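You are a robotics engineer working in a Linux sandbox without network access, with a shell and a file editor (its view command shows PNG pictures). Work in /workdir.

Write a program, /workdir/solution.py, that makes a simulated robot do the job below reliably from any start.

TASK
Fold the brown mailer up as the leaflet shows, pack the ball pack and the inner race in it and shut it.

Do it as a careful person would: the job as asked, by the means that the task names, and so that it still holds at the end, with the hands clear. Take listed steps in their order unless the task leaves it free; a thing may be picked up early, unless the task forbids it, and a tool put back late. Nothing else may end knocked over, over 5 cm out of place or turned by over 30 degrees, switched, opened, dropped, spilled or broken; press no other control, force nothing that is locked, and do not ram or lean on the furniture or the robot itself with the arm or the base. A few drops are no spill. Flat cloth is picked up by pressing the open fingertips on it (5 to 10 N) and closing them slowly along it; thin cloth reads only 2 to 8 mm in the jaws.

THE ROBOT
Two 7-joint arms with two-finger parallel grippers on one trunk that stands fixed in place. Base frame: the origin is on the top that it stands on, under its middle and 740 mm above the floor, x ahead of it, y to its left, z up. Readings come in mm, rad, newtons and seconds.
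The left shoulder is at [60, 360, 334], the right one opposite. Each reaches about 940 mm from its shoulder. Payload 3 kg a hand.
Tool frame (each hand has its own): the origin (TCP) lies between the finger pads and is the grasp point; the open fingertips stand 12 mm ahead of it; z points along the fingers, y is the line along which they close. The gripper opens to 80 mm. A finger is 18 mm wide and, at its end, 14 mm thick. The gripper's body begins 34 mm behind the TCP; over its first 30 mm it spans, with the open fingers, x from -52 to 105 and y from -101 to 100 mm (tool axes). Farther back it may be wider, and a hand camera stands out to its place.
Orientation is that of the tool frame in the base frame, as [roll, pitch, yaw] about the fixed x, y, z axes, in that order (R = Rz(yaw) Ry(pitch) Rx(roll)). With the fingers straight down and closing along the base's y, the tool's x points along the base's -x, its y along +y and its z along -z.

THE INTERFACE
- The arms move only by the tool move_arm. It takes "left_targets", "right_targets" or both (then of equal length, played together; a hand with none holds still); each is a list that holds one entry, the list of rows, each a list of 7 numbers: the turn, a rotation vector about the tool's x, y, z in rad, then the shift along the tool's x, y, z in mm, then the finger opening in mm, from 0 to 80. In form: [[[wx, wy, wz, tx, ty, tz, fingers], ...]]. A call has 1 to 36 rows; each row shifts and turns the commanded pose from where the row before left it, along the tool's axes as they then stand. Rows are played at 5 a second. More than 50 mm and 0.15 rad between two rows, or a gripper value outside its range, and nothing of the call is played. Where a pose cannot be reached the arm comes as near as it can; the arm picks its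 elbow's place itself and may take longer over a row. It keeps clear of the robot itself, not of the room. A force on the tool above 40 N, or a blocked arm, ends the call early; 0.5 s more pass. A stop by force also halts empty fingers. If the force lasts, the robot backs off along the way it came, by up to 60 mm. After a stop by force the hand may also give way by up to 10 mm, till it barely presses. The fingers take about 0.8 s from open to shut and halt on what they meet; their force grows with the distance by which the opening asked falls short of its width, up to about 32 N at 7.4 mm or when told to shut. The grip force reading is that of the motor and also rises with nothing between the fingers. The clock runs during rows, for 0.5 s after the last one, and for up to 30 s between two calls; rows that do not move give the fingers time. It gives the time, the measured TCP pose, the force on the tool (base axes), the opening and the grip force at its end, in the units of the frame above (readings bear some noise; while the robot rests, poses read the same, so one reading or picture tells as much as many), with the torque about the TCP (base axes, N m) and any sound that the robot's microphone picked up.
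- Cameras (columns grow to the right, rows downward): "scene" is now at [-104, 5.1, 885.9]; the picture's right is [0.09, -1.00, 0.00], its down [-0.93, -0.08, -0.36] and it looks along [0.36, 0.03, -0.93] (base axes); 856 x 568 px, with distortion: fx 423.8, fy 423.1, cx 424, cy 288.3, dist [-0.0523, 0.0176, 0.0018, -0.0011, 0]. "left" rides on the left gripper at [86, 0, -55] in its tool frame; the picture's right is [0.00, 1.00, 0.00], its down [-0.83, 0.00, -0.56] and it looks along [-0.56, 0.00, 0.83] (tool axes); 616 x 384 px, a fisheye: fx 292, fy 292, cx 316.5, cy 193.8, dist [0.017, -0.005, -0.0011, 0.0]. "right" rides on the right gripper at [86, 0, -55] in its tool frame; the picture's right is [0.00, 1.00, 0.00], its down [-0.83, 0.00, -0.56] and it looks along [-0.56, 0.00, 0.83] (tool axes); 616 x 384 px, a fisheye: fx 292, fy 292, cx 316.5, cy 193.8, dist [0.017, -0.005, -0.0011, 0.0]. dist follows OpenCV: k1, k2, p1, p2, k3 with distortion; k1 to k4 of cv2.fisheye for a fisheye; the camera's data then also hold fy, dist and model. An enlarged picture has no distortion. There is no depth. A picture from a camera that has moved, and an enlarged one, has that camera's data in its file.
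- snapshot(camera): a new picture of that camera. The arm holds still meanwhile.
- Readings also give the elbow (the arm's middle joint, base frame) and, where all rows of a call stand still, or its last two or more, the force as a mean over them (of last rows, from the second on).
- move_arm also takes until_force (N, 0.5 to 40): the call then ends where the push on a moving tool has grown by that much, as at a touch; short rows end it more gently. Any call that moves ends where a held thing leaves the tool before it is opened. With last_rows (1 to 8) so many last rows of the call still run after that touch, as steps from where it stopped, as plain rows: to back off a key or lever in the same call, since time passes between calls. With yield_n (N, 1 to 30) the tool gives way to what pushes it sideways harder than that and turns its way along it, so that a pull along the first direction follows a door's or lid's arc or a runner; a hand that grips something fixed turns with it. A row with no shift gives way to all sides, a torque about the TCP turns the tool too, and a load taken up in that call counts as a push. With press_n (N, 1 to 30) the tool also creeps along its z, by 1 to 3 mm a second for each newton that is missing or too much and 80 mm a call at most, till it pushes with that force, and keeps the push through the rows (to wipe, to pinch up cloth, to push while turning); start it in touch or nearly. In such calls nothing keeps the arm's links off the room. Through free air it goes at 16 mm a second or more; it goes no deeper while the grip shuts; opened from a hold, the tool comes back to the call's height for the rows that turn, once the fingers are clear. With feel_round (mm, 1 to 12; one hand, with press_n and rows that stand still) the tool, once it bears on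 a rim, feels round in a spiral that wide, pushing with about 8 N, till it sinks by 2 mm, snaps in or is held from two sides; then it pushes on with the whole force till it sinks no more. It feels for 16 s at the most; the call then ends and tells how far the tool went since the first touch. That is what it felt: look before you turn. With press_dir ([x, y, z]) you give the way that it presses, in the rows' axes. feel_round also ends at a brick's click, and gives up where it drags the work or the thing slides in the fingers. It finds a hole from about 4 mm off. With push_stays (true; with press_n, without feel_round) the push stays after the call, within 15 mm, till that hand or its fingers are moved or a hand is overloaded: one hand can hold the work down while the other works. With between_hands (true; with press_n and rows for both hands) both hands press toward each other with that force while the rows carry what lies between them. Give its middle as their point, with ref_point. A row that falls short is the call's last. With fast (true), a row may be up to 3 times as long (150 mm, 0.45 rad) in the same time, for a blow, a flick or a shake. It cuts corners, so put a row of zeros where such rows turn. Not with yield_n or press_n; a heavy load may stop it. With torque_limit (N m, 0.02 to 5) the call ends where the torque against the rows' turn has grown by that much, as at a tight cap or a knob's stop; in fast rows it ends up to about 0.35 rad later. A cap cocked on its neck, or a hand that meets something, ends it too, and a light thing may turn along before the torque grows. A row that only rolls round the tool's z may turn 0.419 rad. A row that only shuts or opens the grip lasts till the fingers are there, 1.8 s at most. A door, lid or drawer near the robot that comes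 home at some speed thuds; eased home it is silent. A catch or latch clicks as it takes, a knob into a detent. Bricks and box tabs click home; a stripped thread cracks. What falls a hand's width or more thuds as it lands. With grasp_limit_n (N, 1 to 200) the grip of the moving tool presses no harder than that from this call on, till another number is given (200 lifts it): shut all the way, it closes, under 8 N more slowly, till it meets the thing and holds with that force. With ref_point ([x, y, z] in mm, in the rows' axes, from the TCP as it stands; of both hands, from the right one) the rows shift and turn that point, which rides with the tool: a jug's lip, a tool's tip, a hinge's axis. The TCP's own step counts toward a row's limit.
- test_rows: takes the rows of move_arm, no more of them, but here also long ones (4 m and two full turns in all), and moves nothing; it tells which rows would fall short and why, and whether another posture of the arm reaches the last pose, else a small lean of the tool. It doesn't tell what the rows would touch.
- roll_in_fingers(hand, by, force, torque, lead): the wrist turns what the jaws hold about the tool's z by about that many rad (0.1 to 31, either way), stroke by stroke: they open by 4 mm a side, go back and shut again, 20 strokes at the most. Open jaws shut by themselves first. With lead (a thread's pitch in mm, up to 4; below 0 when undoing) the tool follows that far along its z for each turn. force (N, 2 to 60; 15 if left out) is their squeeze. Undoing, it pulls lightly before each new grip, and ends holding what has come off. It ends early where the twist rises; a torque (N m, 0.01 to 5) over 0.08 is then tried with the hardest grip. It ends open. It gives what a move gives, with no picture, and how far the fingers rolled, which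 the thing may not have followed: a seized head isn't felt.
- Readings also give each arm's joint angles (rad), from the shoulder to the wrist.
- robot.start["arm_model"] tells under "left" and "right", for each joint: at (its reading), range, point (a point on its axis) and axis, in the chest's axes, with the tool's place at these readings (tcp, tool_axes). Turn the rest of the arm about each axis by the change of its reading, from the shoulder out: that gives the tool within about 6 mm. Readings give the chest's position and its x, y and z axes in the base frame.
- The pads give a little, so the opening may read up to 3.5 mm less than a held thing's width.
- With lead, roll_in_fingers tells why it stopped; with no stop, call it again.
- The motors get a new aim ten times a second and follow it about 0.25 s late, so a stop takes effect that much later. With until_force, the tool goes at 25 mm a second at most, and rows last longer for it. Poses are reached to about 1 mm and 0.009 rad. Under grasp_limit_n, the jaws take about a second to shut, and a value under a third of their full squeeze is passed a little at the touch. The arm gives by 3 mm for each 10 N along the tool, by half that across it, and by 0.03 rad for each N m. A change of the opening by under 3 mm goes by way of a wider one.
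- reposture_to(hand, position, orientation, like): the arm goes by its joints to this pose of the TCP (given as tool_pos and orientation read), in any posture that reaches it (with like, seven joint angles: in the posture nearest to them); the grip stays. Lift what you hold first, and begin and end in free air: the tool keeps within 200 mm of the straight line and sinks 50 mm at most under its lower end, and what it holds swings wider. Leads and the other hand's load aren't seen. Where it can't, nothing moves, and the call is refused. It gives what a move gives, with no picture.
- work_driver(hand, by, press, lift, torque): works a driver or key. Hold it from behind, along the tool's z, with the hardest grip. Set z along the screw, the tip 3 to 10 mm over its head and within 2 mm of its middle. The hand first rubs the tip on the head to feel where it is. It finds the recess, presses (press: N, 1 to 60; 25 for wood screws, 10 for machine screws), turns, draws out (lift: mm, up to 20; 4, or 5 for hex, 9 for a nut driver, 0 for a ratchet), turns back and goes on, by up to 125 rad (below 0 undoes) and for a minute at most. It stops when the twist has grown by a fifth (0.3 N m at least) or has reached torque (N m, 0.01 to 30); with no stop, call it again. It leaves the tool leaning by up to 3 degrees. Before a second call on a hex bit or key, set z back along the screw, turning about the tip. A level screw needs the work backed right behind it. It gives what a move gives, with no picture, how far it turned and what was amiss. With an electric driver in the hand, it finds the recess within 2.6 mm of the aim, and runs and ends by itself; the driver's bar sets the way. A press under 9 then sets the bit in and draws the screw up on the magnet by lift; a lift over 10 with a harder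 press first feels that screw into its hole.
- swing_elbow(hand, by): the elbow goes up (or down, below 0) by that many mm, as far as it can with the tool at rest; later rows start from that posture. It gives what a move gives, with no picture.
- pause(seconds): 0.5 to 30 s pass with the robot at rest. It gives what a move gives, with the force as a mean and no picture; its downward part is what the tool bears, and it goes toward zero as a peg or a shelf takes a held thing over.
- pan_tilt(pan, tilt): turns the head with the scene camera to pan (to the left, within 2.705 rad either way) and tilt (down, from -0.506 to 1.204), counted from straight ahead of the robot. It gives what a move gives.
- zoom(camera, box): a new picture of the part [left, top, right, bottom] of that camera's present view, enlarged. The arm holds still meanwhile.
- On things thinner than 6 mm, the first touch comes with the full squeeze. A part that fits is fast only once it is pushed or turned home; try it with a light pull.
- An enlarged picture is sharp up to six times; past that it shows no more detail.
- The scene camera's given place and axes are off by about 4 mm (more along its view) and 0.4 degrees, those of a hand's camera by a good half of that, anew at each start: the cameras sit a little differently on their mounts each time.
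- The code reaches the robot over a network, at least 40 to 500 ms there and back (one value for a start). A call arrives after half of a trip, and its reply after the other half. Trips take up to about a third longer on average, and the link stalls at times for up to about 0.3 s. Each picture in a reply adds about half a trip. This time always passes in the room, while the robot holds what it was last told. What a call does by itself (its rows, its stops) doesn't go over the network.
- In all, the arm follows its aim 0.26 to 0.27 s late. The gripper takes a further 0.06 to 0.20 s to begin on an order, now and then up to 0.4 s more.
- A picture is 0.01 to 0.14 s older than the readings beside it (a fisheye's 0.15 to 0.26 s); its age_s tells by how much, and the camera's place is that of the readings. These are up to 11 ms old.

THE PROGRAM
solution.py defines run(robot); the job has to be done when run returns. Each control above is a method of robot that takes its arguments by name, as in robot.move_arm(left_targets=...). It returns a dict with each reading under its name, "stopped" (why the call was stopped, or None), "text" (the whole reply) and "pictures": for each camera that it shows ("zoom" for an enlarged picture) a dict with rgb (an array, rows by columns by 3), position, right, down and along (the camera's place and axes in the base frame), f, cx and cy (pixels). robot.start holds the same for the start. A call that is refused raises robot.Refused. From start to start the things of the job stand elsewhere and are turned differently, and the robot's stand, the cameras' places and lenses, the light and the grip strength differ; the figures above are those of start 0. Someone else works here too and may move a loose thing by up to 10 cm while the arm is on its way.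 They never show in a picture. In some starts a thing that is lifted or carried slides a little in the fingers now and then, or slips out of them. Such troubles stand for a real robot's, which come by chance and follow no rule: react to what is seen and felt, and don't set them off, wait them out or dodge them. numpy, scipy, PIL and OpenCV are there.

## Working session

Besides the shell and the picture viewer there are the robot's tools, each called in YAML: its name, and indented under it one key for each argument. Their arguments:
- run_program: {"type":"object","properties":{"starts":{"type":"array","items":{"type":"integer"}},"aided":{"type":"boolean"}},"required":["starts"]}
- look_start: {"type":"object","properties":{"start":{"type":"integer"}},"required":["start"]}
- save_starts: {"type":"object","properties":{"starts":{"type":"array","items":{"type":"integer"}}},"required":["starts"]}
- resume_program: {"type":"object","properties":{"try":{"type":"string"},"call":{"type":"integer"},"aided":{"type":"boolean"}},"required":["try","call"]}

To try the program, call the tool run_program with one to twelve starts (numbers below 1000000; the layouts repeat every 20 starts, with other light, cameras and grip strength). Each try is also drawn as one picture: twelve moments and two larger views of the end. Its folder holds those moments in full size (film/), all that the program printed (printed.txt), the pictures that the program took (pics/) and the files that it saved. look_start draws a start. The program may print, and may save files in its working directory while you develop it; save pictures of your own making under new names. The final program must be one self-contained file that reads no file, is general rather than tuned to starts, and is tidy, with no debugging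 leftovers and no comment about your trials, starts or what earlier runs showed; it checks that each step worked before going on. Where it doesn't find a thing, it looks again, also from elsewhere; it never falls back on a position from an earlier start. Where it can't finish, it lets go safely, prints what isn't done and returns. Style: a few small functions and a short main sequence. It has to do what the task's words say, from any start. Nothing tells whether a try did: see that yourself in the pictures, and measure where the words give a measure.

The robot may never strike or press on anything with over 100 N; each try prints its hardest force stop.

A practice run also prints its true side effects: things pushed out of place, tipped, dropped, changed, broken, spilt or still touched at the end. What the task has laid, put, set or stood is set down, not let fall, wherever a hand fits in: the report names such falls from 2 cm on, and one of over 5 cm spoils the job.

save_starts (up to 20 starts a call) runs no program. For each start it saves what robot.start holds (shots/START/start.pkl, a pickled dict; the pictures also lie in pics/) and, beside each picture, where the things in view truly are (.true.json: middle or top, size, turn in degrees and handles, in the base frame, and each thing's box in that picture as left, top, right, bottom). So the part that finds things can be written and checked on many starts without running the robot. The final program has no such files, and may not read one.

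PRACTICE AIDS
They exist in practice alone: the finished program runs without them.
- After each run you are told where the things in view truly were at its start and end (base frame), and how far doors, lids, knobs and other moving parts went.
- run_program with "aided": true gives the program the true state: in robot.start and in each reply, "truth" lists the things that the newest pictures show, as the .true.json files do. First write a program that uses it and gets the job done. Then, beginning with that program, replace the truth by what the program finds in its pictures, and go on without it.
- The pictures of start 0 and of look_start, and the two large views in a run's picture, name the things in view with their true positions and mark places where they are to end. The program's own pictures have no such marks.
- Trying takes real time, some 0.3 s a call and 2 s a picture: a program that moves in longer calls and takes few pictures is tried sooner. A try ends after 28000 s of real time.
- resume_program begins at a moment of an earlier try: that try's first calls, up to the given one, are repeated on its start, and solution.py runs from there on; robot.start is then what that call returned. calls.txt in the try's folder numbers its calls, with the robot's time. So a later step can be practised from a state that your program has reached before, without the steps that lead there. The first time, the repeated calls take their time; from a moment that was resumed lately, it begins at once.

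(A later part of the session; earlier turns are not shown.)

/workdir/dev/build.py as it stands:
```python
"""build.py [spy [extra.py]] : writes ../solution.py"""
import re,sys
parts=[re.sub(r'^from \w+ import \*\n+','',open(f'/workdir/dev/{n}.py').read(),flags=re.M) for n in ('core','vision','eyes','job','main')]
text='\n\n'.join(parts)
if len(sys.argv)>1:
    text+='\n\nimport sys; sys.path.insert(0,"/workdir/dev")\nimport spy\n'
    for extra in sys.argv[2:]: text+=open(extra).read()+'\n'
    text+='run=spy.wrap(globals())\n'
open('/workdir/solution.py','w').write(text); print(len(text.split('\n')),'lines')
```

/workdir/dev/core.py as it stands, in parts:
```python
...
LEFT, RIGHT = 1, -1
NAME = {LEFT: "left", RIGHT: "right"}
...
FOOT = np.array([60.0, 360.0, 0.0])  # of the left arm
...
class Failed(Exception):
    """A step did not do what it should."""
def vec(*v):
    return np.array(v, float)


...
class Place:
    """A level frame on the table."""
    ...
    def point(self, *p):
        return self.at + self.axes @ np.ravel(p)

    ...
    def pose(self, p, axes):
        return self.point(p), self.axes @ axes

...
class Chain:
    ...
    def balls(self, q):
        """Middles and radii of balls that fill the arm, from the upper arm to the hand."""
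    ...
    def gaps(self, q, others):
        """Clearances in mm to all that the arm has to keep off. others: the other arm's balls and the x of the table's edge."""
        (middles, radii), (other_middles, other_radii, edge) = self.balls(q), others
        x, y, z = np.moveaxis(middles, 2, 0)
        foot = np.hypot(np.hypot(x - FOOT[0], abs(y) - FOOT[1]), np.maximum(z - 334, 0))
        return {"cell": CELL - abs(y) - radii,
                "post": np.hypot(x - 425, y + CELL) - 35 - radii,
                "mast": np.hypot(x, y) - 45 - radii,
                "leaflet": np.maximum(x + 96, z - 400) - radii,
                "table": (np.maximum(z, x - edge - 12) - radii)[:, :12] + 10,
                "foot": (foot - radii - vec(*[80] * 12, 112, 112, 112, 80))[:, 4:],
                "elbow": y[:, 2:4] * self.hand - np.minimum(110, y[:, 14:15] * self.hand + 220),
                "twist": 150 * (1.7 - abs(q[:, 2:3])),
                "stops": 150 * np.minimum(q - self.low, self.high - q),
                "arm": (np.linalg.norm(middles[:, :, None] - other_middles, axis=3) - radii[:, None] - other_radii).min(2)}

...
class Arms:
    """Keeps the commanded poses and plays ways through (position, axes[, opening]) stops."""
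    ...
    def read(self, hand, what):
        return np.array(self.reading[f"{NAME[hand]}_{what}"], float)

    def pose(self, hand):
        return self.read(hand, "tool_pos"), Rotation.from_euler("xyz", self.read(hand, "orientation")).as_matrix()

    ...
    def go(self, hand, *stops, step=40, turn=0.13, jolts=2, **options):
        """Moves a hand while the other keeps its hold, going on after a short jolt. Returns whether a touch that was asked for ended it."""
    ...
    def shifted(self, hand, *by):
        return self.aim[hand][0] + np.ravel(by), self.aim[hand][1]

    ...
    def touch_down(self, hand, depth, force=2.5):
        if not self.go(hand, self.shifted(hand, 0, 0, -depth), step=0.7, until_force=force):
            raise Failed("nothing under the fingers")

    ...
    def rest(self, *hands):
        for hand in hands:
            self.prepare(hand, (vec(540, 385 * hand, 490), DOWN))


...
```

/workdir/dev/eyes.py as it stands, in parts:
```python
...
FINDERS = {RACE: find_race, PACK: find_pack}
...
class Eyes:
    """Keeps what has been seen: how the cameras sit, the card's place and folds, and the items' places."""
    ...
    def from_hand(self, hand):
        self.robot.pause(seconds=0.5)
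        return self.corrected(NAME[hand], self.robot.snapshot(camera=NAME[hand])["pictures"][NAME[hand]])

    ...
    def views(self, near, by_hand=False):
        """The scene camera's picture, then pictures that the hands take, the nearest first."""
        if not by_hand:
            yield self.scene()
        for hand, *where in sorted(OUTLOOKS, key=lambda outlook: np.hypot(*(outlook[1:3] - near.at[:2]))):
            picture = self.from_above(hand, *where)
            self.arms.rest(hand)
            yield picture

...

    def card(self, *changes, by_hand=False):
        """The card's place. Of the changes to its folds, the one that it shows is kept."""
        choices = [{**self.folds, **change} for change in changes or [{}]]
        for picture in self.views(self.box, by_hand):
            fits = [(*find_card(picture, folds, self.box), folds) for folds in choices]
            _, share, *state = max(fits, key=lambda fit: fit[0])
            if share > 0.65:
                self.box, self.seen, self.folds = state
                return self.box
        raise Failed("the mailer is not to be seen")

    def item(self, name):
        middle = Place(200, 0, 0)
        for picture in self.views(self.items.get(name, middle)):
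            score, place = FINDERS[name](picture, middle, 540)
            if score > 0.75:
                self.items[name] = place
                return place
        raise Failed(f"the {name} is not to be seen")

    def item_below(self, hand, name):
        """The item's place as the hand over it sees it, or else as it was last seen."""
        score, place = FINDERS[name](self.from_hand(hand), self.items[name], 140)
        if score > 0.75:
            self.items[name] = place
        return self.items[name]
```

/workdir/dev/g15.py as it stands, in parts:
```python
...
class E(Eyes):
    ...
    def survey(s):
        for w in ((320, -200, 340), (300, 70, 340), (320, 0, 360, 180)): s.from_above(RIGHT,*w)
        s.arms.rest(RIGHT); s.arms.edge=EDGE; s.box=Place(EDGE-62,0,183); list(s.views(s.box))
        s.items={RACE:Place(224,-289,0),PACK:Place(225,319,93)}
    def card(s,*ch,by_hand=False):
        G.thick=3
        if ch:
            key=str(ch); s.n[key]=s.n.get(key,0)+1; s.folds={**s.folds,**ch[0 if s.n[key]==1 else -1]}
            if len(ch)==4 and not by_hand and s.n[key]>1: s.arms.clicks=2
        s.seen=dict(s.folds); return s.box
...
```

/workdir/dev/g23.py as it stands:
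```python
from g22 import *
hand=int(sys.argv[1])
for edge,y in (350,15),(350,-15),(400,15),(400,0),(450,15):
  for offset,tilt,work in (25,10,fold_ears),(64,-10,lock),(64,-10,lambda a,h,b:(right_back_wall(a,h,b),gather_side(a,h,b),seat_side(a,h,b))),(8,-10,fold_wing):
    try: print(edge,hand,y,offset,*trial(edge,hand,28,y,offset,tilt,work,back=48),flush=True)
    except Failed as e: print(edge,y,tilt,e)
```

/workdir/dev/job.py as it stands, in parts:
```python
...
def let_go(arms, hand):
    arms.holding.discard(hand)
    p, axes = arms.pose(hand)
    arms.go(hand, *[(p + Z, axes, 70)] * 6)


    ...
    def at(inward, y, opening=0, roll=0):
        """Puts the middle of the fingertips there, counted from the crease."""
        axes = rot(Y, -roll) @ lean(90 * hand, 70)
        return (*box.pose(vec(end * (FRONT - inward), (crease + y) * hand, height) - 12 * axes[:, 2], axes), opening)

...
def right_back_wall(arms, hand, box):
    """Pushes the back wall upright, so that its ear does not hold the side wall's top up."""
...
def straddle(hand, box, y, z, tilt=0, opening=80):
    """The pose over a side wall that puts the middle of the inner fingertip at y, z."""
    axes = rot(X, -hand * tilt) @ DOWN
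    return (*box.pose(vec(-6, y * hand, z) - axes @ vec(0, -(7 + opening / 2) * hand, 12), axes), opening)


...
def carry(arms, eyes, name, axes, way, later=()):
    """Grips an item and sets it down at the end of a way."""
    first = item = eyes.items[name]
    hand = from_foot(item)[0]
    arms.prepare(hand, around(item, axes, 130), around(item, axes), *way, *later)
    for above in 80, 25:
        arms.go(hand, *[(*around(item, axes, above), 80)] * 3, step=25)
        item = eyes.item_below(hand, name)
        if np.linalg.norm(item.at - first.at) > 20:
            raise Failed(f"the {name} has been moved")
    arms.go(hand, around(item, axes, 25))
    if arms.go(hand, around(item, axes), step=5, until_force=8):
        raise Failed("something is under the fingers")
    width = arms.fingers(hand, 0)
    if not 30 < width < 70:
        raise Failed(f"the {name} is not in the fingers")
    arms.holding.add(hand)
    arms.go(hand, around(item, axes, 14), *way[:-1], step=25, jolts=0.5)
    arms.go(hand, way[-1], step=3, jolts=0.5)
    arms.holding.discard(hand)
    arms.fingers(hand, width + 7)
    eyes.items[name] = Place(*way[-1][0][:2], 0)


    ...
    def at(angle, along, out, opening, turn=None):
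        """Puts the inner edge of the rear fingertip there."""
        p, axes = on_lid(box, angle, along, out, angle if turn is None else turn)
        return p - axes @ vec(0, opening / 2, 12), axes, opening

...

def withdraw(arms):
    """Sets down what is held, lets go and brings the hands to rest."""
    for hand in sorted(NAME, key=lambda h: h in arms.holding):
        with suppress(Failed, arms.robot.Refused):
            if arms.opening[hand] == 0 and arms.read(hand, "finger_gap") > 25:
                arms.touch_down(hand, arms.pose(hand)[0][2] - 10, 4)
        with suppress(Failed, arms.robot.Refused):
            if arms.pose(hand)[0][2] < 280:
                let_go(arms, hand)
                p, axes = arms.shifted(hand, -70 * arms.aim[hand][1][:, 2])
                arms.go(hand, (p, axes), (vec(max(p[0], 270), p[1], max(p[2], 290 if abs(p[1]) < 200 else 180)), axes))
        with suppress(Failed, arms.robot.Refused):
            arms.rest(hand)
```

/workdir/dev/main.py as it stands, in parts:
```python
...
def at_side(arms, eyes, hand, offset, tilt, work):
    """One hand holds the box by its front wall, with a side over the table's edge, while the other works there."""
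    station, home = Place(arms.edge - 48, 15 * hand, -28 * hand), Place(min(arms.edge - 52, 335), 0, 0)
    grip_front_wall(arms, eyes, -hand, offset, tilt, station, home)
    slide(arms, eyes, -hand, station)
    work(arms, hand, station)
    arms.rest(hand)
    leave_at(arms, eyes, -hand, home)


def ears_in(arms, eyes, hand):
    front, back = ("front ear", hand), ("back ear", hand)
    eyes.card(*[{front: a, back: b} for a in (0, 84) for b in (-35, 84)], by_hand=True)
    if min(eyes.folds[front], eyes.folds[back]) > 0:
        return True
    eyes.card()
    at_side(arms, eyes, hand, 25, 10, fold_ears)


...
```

```bash
cd /workdir/dev; python - <<'E'
s=open('core.py').read()
s=s.replace('''        foot = np.hypot(np.hypot(x - FOOT[0], abs(y) - FOOT[1]), np.maximum(z - 334, 0))
''','''        foot = np.hypot(np.hypot(x - FOOT[0], abs(y) - FOOT[1]), np.maximum(z - 334, 0))
        apart = np.linalg.norm(middles[:, :, None] - other_middles, axis=3) - radii[:, None] - other_radii
''')
s=s.replace('''                "arm": (np.linalg.norm(middles[:, :, None] - other_middles, axis=3) - radii[:, None] - other_radii).min(2)}''','''                "arm": apart.min(2),
                "wrists": apart[:, 4:10, 4:10].min(2) - 45}''')
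open('core.py','w').write(s)
E
sed -i 's/for edge,y in .*/for edge,y in (350,-15),(400,15),(400,0),(450,15):/' g23.py
(OMP_NUM_THREADS=1 python g23.py 1 > /tmp/a.txt &  OMP_NUM_THREADS=1 python g23.py -1 > /tmp/b.txt; wait); cat /tmp/a.txt /tmp/b.txt | grep " 64 "
```

```text
350 1 -15 64 wrist 81 any 25 [ 0.49  0.47  0.83  2.72  1.33 -0.38 -1.2 ] {'r stops': 11}
350 1 -15 64 wrist 81 any 25 [ 0.49  0.47  0.83  2.72  1.33 -0.38 -1.2 ] {'r stops': 11}
400 1 15 64 wrist 81 any 25 [ 1.    0.35  0.18  2.7   0.79 -0.11 -0.71] {'r stops': 19}
400 1 15 64 wrist 73 any 25 [ 1.    0.35  0.18  2.7   0.79 -0.11 -0.71] {'r stops': 19}
400 1 0 64 wrist 81 any 25 [ 0.89  0.34  0.27  2.73  0.83 -0.14 -0.77] {'r stops': 19}
400 1 0 64 wrist 80 any 25 [ 0.89  0.34  0.27  2.73  0.83 -0.14 -0.77] {'r stops': 19}
450 1 15 64 wrist 75 any 25 [ 0.95  0.37  0.09  2.63  0.68 -0.04 -0.73] {'r stops': 19}
450 1 15 64 wrist 72 any 25 [ 0.95  0.37  0.09  2.63  0.68 -0.04 -0.73] {'r stops': 19}
350 -1 -15 64 wrist 78 any 25 [ 0.72  0.36  0.59  2.8   1.04 -0.27 -0.87] {'l stops': 13}
350 -1 -15 64 wrist 59 any 25 [ 0.72  0.36  0.59  2.8   1.04 -0.27 -0.87] {'l stops': 13, 'r cell': 21, 'r wrists': 14, 'l wrists': 14}
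400 -1 15 64 wrist 65 any 25 [ 0.98  0.34  0.18  2.71  0.69 -0.11 -0.63] {'l stops': 19, 'r wrists': 20, 'l wrists': 20}
400 -1 15 64 wrist 45 any 25 [ 0.98  0.34  0.18  2.71  0.69 -0.11 -0.63] {'l stops': 19, 'r cell': 18, 'r wrists': 0, 'l wrists': 0}
400 -1 0 64 wrist 69 any 25 [ 0.89  0.34  0.26  2.75  0.72 -0.14 -0.68] {'l stops': 19}
400 -1 0 64 wrist 48 any 25 [ 0.89  0.34  0.26  2.75  0.72 -0.14 -0.68] {'l stops': 19, 'r cell': 20, 'r wrists': 3, 'l wrists': 3}
450 -1 15 64 wrist 54 any 25 [ 0.92  0.37  0.11  2.64  0.59 -0.05 -0.66] {'l stops': 19, 'r cell': 21, 'r wrists': 9, 'l wrists': 9}
450 -1 15 64 wrist 35 any 25 [ 0.92  0.37  0.11  2.64  0.59 -0.05 -0.66] {'l stops': 19, 'r cell': 11, 'r wrists': -10, 'l wrists': -10}
```

```bash
cd /workdir/dev; python - <<'E'
def sub(f,a,b):
    s=open(f).read(); assert s.count(a)==1,(f,a,s.count(a)); open(f,'w').write(s.replace(a,b))
sub('main.py','''    station, home = Place(arms.edge - 48, 15 * hand, -28 * hand), Place(min(arms.edge - 52, 335), 0, 0)
''','''    station = Place(arms.edge - 48, np.interp(arms.edge, [350, 400], [-15, 5]) * hand, -28 * hand)
    home = Place(min(arms.edge - 52, 335), 0, 0)
''')
sub('main.py','''    work(arms, hand, station)
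    arms.rest(hand)
''','''    try:
        work(arms, hand, station)
    except (Failed, arms.robot.Refused) as trouble:
        print(f"{NAME[hand]} hand: {trouble}")
        back_off(arms, hand)
    arms.rest(hand)
''')
sub('main.py','''    eyes.card(*[{front: a, back: b} for a in (0, 84) for b in (-35, 84)], by_hand=True)
''','''    eyes.card(*[{front: a, back: b} for a in (84, 0) for b in (84, -35)], side=hand)
''')
s=open('job.py').read(); i=s.index('def withdraw(')
s=s[:i]+'''def back_off(arms, hand):
    """Opens a hand that is down at the work and takes it up and away."""
    if arms.pose(hand)[0][2] < 280:
        let_go(arms, hand)
        p, axes = arms.shifted(hand, -70 * arms.aim[hand][1][:, 2])
        arms.go(hand, (p, axes), (vec(max(p[0], 270), p[1], max(p[2], 290 if abs(p[1]) < 200 else 180)), axes))


def set_down(arms, hand):
    if arms.opening[hand] == 0 and arms.read(hand, "finger_gap") > 25:
        arms.touch_down(hand, arms.pose(hand)[0][2] - 10, 4)


def withdraw(arms):
    """Sets down what is held, lets go and brings the hands to rest."""
    for hand in sorted(NAME, key=lambda h: h in arms.holding):
        for move in set_down, back_off, Arms.rest:
            with suppress(Failed, arms.robot.Refused):
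                move(arms, hand)
'''
open('job.py','w').write(s)
sub('eyes.py','''np.hypot(*(outlook[1:3] - near.at[:2]))''','''np.hypot(*(outlook[1:3] - near[:2]))''')
sub('eyes.py','''    def card(self, *changes, by_hand=False):
        """The card's place. Of the changes to its folds, the one that it shows is kept."""''','''    def card(self, *changes, side=0):
        """The card's place. Of the changes to its folds, the one that it shows is kept. With side, a hand looks from there."""''')
sub('eyes.py','self.views(self.box, by_hand)','self.views(self.box.point(0, 300 * side, 0), by_hand=side != 0)')
sub('eyes.py','self.views(self.items.get(name, middle))','self.views(self.items.get(name, middle).at)')
sub('eyes.py','''        """The item's place as the hand over it sees it, or else as it was last seen."""
        score, place = FINDERS[name](self.from_hand(hand), self.items[name], 140)
        if score > 0.75:
            self.items[name] = place
        return self.items[name]''','''        """The item's place as the hand over it sees it."""
        score, place = FINDERS[name](self.from_hand(hand), self.items[name], 60)
        if score < 0.33 or np.linalg.norm(place.at - self.items[name].at) > 20:
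            raise Failed(f"the {name} is not under the hand")
        self.items[name] = place
        return place''')
sub('job.py','''    first = item = eyes.items[name]
''','''    item = eyes.items[name]
''')
sub('job.py','''        if np.linalg.norm(item.at - first.at) > 20:
            raise Failed(f"the {name} has been moved")
''','')
E
grep -n "def balanced" -A7 vision.py
cat > x3.py <<'E'
def run(robot):
    arms=Arms(robot); eyes=Eyes(arms); arms.rest(LEFT,RIGHT)
    eyes.folds={'front':53,'back':90}; eyes.seen={'front':48}
    send=arms.send; read=arms.read
    arms.read=lambda h,w: 2.7 if w=='finger_gap' else read(h,w)
    def send2(tracks,options):
        t0=arms.reading['time']; r=send(tracks,options)
        if len(tracks)==2:
            h=[k for k in tracks if k not in arms.holding][0]; q=read(h,'joint angles'); qo=read(-h,'joint angles')
            (m,ra),(mo,ro)=arms.chain[h].balls(q[None]),arms.chain[-h].balls(qo[None])
            d=np.linalg.norm(m[0][:,None]-mo[0],axis=2)-ra[:,None]-ro; k=np.unravel_index(d.argmin(),d.shape)
            spy.log('  Q',arms.aim[h][0].round(),'%.1f'%(arms.reading['time']-t0-0.2*len(tracks[h])),q.round(1).tolist(),'%.2f'%qo[4],'gap %.0f %d %d'%(d.min(),*k),'wr %.0f'%d[4:10,4:10].min(),'cell %.0f'%(538-abs(m[0][:,1])-ra).min())
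        return r
    arms.send=send2
    for edge,hand in (350,LEFT),(350,RIGHT),(400,LEFT),(400,RIGHT):
        arms.edge=edge; eyes.box=Place(min(edge-52,335)+6,0,0); spy.log('  Q == ',edge,hand)
        def work(a,h,b):
            for move in roll_side,gather_side:
                move(a,h,b); a.go(h,straddle(h,b,76,32,0,11)); a.go(h,straddle(h,b,62,130,0,40),straddle(h,b,180,210,0,40)); right_back_wall(a,h,b)
        try: at_side(arms,eyes,hand,64,-10,work)
        except (Failed,robot.Refused) as e: print(e); return
E
python build.py spy x3.py
```

```text
74:def balanced(picture):
75-    """The picture's colours, with the grey table as 1, 1, 1."""
76-    table = top_view(picture, picture["rgb"], grid(range(60, 380, 8), range(-480, 480, 8))).reshape(-1, 3)
77-    table = table[table.min(1) > 8]
78-    table = table[table.sum(1) < np.percentile(table.sum(1), 45)]
79-    return cv2.GaussianBlur(picture["rgb"].astype(np.float32), (0, 0), 0.7) / np.median(table, 0)
80-
81-
1127 lines
```

run_program:
  starts: [45]
  aided: true

```text
start 45: the program ran to its end; ended at 300 s after 114 calls; force stops 0; side effects: none; picture: runs/058_start45/film.png
truly, at the start (base frame, mm): brown mailer middle [198.0, -24.0, 2.0], turned 118.0 degrees; ball pack middle [225.0, 319.0, 10.0], turned 93.0 degrees; brown mailer inside top [195.0, -26.0, 3.0], turned 118.0 degrees; inner race middle [224.0, -289.0, 10.0], turned 145.0 degrees; brown mailer left inner wall middle [292.0, -198.0, 2.0], turned to 0.0 degrees (shut 90.0, open 0.0); brown mailer left wall top middle [275.0, -167.0, 2.0], turned to 0.0 degrees (shut 90.0, open 0.0); brown mailer left front ear middle [330.0, -84.0, 2.0], turned to -0.0 degrees (shut 90.0, open 0.0); brown mailer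 left outer wall middle [258.0, -135.0, 2.0], turned to -0.0 degrees (shut 90.0, open 0.0); brown mailer front wall middle [276.0, 18.0, 2.0], turned to 0.0 degrees (shut 90.0, open 0.0); brown mailer left back ear middle [176.0, -167.0, 2.0], turned to 0.0 degrees (shut 90.0, open 0.0)
truly, at the end (base frame, mm): brown mailer middle [198.0, -24.0, 2.0], turned 118.0 degrees; ball pack middle [225.0, 319.0, 10.0], turned 93.0 degrees; brown mailer inside top [195.0, -26.0, 3.0], turned 118.0 degrees; inner race middle [224.0, -289.0, 10.0], turned 145.0 degrees
truly, parts that move: brown mailer left inner wall turns from 90 (shut) to 0 (open) degrees: 0 at the start, 0 to 0 on the way, 0 at the end; brown mailer left wall top turns from 90 (shut) to 0 (open) degrees: 0 at the start, 0 to 0 on the way, 0 at the end; brown mailer left front ear turns from 90 (shut) to 0 (open) degrees: -0 at the start, -0 to -0 on the way, -0 at the end; brown mailer left outer wall turns from 90 (shut) to 0 (open) degrees: -0 at the start, -0 to -0 on the way, -0 at the end; brown mailer front wall turns from 90 (shut) to 0 (open) degrees: 0 at the start, 0 to 0 on the way, 0 at the end; brown mailer left back ear turns from 90 (shut) to 0 (open) degrees: 0 at the start, 0 to 0 on the way, 0 at the end; brown mailer right front ear turns from 90 (shut) to 0 (open) degrees: -0 at the start, -0 to -0 on the way, -0 at the end; brown mailer right outer wall turns from 90 (shut) to 0 (open) degrees: -0 at the start, -0 to -0 on the way, -0 at the end
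```

```bash
cd /workdir/dev; grep -E " Q |PRINT|REFUSED" ../runs/058_start45/log.txt | cut -c1-160
```

```text
  Q ==  350 1
  Q [405. 192. -12.] 0.6 [-0.1, 0.6, 0.3, 2.4, 1.0, 0.8, -1.3] 1.35 gap 244 13 14 wr 320 cell 59
  Q [365. 116. 123.] 0.6 [0.2, -0.0, 0.5, 2.8, 0.2, 0.4, 0.0] 1.35 gap 97 13 11 wr 134 cell 115
  Q [342.  73.  76.] 0.7 [0.3, 0.2, 0.4, 2.7, -0.3, 0.3, 0.5] 1.35 gap 49 13 11 wr 106 cell 125
  Q [338.  66.  44.] 1.1 [0.4, 0.3, 0.3, 2.7, -0.4, 0.2, 0.7] 1.35 gap 36 13 13 wr 104 cell 135
  Q [394. 171. 222.] 0.6 [0.2, -0.3, 0.4, 2.7, 0.2, 0.7, -0.1] 1.35 gap 165 13 9 wr 169 cell 93
  Q [420.  19.  40.] 0.6 [0.3, 0.8, 0.2, 2.0, 1.0, 1.3, 0.4] 1.35 gap 160 15 13 wr 263 cell 145
  Q [420.  19.  40.] 0.7 [0.3, 0.8, 0.2, 2.0, 1.0, 1.3, 0.4] 1.35 gap 160 15 13 wr 264 cell 145
  Q [509. 127. 150.] 0.7 [0.1, 0.6, 0.0, 1.9, 0.8, 1.6, 0.5] 1.35 gap 256 3 5 wr 339 cell 95
  Q [331.  51.  72.] 0.7 [0.6, 0.2, 0.2, 2.7, -0.2, 0.3, 0.5] 1.35 gap 27 13 13 wr 79 cell 135
  Q [338.  66.  44.] 1.1 [0.6, 0.3, 0.1, 2.7, -0.2, 0.2, 0.5] 1.35 gap 36 13 13 wr 93 cell 143
  Q [394. 171. 222.] 0.6 [0.4, -0.3, 0.1, 2.7, 0.0, 0.7, -0.0] 1.35 gap 166 13 9 wr 179 cell 65
  Q [420.  19.  40.] 0.6 [0.3, 0.8, 0.1, 2.0, 1.0, 1.3, 0.4] 1.35 gap 159 15 13 wr 262 cell 145
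  Q [420.  19.  40.] 0.7 [0.3, 0.8, 0.2, 2.0, 1.0, 1.3, 0.4] 1.35 gap 157 15 13 wr 262 cell 145
  Q [509. 127. 150.] 0.6 [0.1, 0.6, 0.0, 1.9, 0.8, 1.6, 0.5] 1.35 gap 255 3 5 wr 338 cell 95
  Q ==  350 -1
  Q [ 405. -192.  -12.] 0.6 [-0.1, 0.6, 0.2, 2.4, 1.0, 0.8, -1.3] 1.20 gap 243 12 14 wr 343 cell 62
  Q [ 365. -116.  123.] 0.7 [0.2, -0.0, 0.5, 2.8, 0.2, 0.4, 0.0] 1.20 gap 96 12 11 wr 110 cell 115
  Q [342. -73.  76.] 0.6 [0.3, 0.2, 0.4, 2.7, -0.3, 0.3, 0.5] 1.20 gap 48 12 11 wr 93 cell 125
  Q [338. -66.  44.] 0.6 [0.4, 0.3, 0.3, 2.7, -0.4, 0.2, 0.6] 1.20 gap 34 12 12 wr 99 cell 136
  Q [ 394. -171.  222.] 0.7 [0.2, -0.3, 0.4, 2.7, 0.2, 0.7, -0.1] 1.20 gap 166 12 9 wr 180 cell 91
  Q [420. -19.  40.] 0.6 [0.3, 0.8, 0.1, 2.0, 1.0, 1.3, 0.4] 1.20 gap 158 15 12 wr 288 cell 147
  Q [420. -19.  40.] 0.6 [0.3, 0.8, 0.1, 2.0, 1.0, 1.3, 0.4] 1.20 gap 158 15 12 wr 289 cell 147
  Q [ 509. -127.  150.] 0.7 [0.1, 0.6, 0.0, 1.9, 0.8, 1.6, 0.5] 1.20 gap 289 2 4 wr 375 cell 94
  Q [331. -51.  72.] 0.7 [0.7, 0.2, 0.1, 2.7, -0.1, 0.3, 0.5] 1.20 gap 26 12 12 wr 64 cell 136
  Q [338. -66.  44.] 1.1 [0.7, 0.3, 0.1, 2.7, -0.2, 0.2, 0.4] 1.20 gap 37 12 12 wr 79 cell 144
  Q [ 394. -171.  222.] 0.6 [0.5, -0.3, 0.0, 2.7, 0.0, 0.7, 0.0] 1.20 gap 165 12 9 wr 190 cell 62
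  Q [420. -19.  40.] 0.6 [0.3, 0.8, 0.1, 2.0, 1.0, 1.3, 0.4] 1.20 gap 157 15 12 wr 288 cell 147
  Q [420. -19.  40.] 0.7 [0.3, 0.8, 0.1, 2.0, 1.0, 1.3, 0.4] 1.20 gap 160 15 12 wr 290 cell 147
  Q [ 509. -127.  150.] 0.6 [0.1, 0.6, 0.0, 1.9, 0.8, 1.6, 0.5] 1.20 gap 289 2 4 wr 375 cell 94
  Q ==  400 1
  Q [455. 212. -12.] 0.6 [0.0, 0.6, 0.1, 2.3, 1.0, 0.9, -1.3] 0.90 gap 245 13 14 wr 348 cell 68
  Q [415. 136. 123.] 0.7 [0.4, 0.0, 0.2, 2.7, 0.1, 0.4, -0.0] 0.90 gap 96 13 11 wr 157 cell 118
  Q [392.  93.  76.] 0.6 [0.5, 0.2, 0.2, 2.6, -0.1, 0.3, 0.3] 0.90 gap 49 13 11 wr 107 cell 132
  Q [388.  86.  44.] 1.2 [0.5, 0.3, 0.1, 2.6, -0.2, 0.2, 0.3] 0.90 gap 36 13 13 wr 101 cell 141
  Q [444. 191. 222.] 0.7 [0.3, -0.2, 0.1, 2.6, 0.0, 0.7, -0.1] 0.90 gap 167 13 9 wr 227 cell 76
  Q [470.  39.  40.] 0.6 [0.2, 0.8, 0.1, 1.9, 0.9, 1.4, 0.4] 0.90 gap 161 15 13 wr 293 cell 139
  Q [470.  39.  40.] 0.7 [0.2, 0.8, 0.1, 1.9, 0.9, 1.4, 0.4] 0.90 gap 158 15 13 wr 291 cell 140
  Q [559. 147. 150.] 0.6 [0.1, 0.7, 0.0, 1.7, 0.8, 1.7, 0.6] 0.90 gap 268 3 5 wr 371 cell 87
  Q [381.  71.  72.] 0.6 [0.7, 0.2, 0.0, 2.6, -0.0, 0.3, 0.3] 0.90 gap 27 13 13 wr 80 cell 140
  Q [388.  86.  44.] 1.1 [0.7, 0.3, -0.0, 2.6, -0.0, 0.2, 0.2] 0.90 gap 36 13 13 wr 94 cell 147
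  Q [444. 191. 222.] 0.7 [0.5, -0.2, -0.1, 2.6, -0.0, 0.7, -0.0] 0.90 gap 164 13 9 wr 229 cell 63
  Q [470.  39.  40.] 0.6 [0.2, 0.8, 0.1, 1.9, 0.9, 1.4, 0.5] 0.89 gap 160 15 13 wr 293 cell 138
  Q [470.  39.  40.] 0.6 [0.3, 0.8, 0.1, 1.9, 1.0, 1.4, 0.4] 0.89 gap 159 15 13 wr 290 cell 143
  Q [559. 147. 150.] 0.7 [0.1, 0.7, 0.0, 1.7, 0.8, 1.7, 0.6] 0.89 gap 269 3 5 wr 372 cell 86
  Q ==  400 -1
  Q [ 455. -212.  -12.] 0.6 [-0.1, 0.6, 0.2, 2.3, 0.9, 0.9, -1.2] 0.80 gap 243 12 14 wr 339 cell 44
  Q [ 415. -136.  123.] 0.7 [0.2, 0.0, 0.3, 2.7, 0.1, 0.4, -0.0] 0.80 gap 96 12 11 wr 103 cell 116
  Q [392. -93.  76.] 0.6 [0.4, 0.2, 0.3, 2.6, -0.2, 0.3, 0.3] 0.80 gap 50 12 11 wr 75 cell 128
  Q [388. -86.  44.] 1.1 [0.4, 0.3, 0.2, 2.6, -0.3, 0.2, 0.4] 0.80 gap 36 12 12 wr 78 cell 138
  Q [ 444. -191.  222.] 0.7 [0.2, -0.2, 0.2, 2.6, 0.1, 0.7, -0.1] 0.80 gap 166 12 9 wr 180 cell 85
  Q [470. -39.  40.] 0.6 [0.2, 0.8, 0.1, 1.9, 0.9, 1.4, 0.5] 0.80 gap 159 15 12 wr 275 cell 140
  Q [470. -39.  40.] 0.7 [0.2, 0.8, 0.1, 1.9, 0.9, 1.4, 0.5] 0.80 gap 158 15 12 wr 275 cell 140
  Q [ 559. -147.  150.] 0.6 [0.1, 0.7, 0.0, 1.7, 0.8, 1.7, 0.6] 0.80 gap 300 2 4 wr 382 cell 88
  Q [381. -71.  72.] 0.6 [0.6, 0.2, 0.1, 2.6, -0.1, 0.3, 0.3] 0.80 gap 25 12 12 wr 45 cell 138
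  Q [388. -86.  44.] 1.1 [0.6, 0.3, 0.1, 2.6, -0.1, 0.2, 0.3] 0.80 gap 36 12 12 wr 61 cell 145
  Q [ 444. -191.  222.] 0.6 [0.4, -0.2, -0.0, 2.6, -0.0, 0.7, -0.1] 0.80 gap 165 12 9 wr 185 cell 70
  Q [470. -39.  40.] 0.6 [0.2, 0.8, 0.1, 1.9, 1.0, 1.4, 0.5] 0.80 gap 160 15 12 wr 275 cell 141
  Q [470. -39.  40.] 0.6 [0.2, 0.8, 0.1, 1.9, 0.9, 1.4, 0.5] 0.80 gap 158 15 12 wr 273 cell 141
  Q [ 559. -147.  150.] 0.6 [0.1, 0.7, 0.0, 1.7, 0.8, 1.7, 0.6] 0.80 gap 298 2 4 wr 383 cell 89
```

```bash
cd /workdir/dev; sed -i 's/table = table\[table.sum(1) < np.percentile/table = table[table.sum(1) <= np.percentile/' vision.py; sed -i 's/def card(s,\*ch,by_hand=False)/def card(s,*ch,side=0)/; s/not by_hand/not side/; s/list(s.views(s.box))/list(s.views(s.box.at))/; s/ch\[0 if s.n\[key\]==1 else -1\]/ch[(0 if s.n[key]==1 else -1) if not side else (-1 if s.n[key]==1 else 0)]/' g15.py; (OMP_NUM_THREADS=1 python g15.py 350 > /tmp/a.txt 2>&1 & OMP_NUM_THREADS=1 python g15.py 400 > /tmp/b.txt 2>&1; wait); cat /tmp/a.txt /tmp/b.txt; python build.py spy
```

```text
inner race [ 224. -289.    0.] [23. 40.]
ball pack [225. 319.   0.] [ 1. 40.]
inner race [ 313. -345.    0.] [ 3. 25.]
ball pack [313. 345.   0.] [-3. 25.]
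The mailer is folded, packed and shut.
{'l stops': (5, 'carry:278'), 'r mast': (3, 'slide:100'), 'l cell': (13, 'raise_back:128'), 'r stops': (3, 'carry:278'), 'r wrists': (14, 'gather_sid:207'), 'l wrists': (14, 'gather_sid:207')}
inner race [ 224. -289.    0.] [23. 40.]
ball pack [225. 319.   0.] [ 1. 40.]
inner race [ 348. -345.    0.] [ 3. 12.]
ball pack [348. 345.   0.] [-3. 12.]
The mailer is folded, packed and shut.
{'l stops': (11, 'carry:269'), 'r stops': (7, 'hold_down:28'), 'r wrists': (2, 'gather_sid:207'), 'l wrists': (2, 'gather_sid:207')}
1105 lines
```

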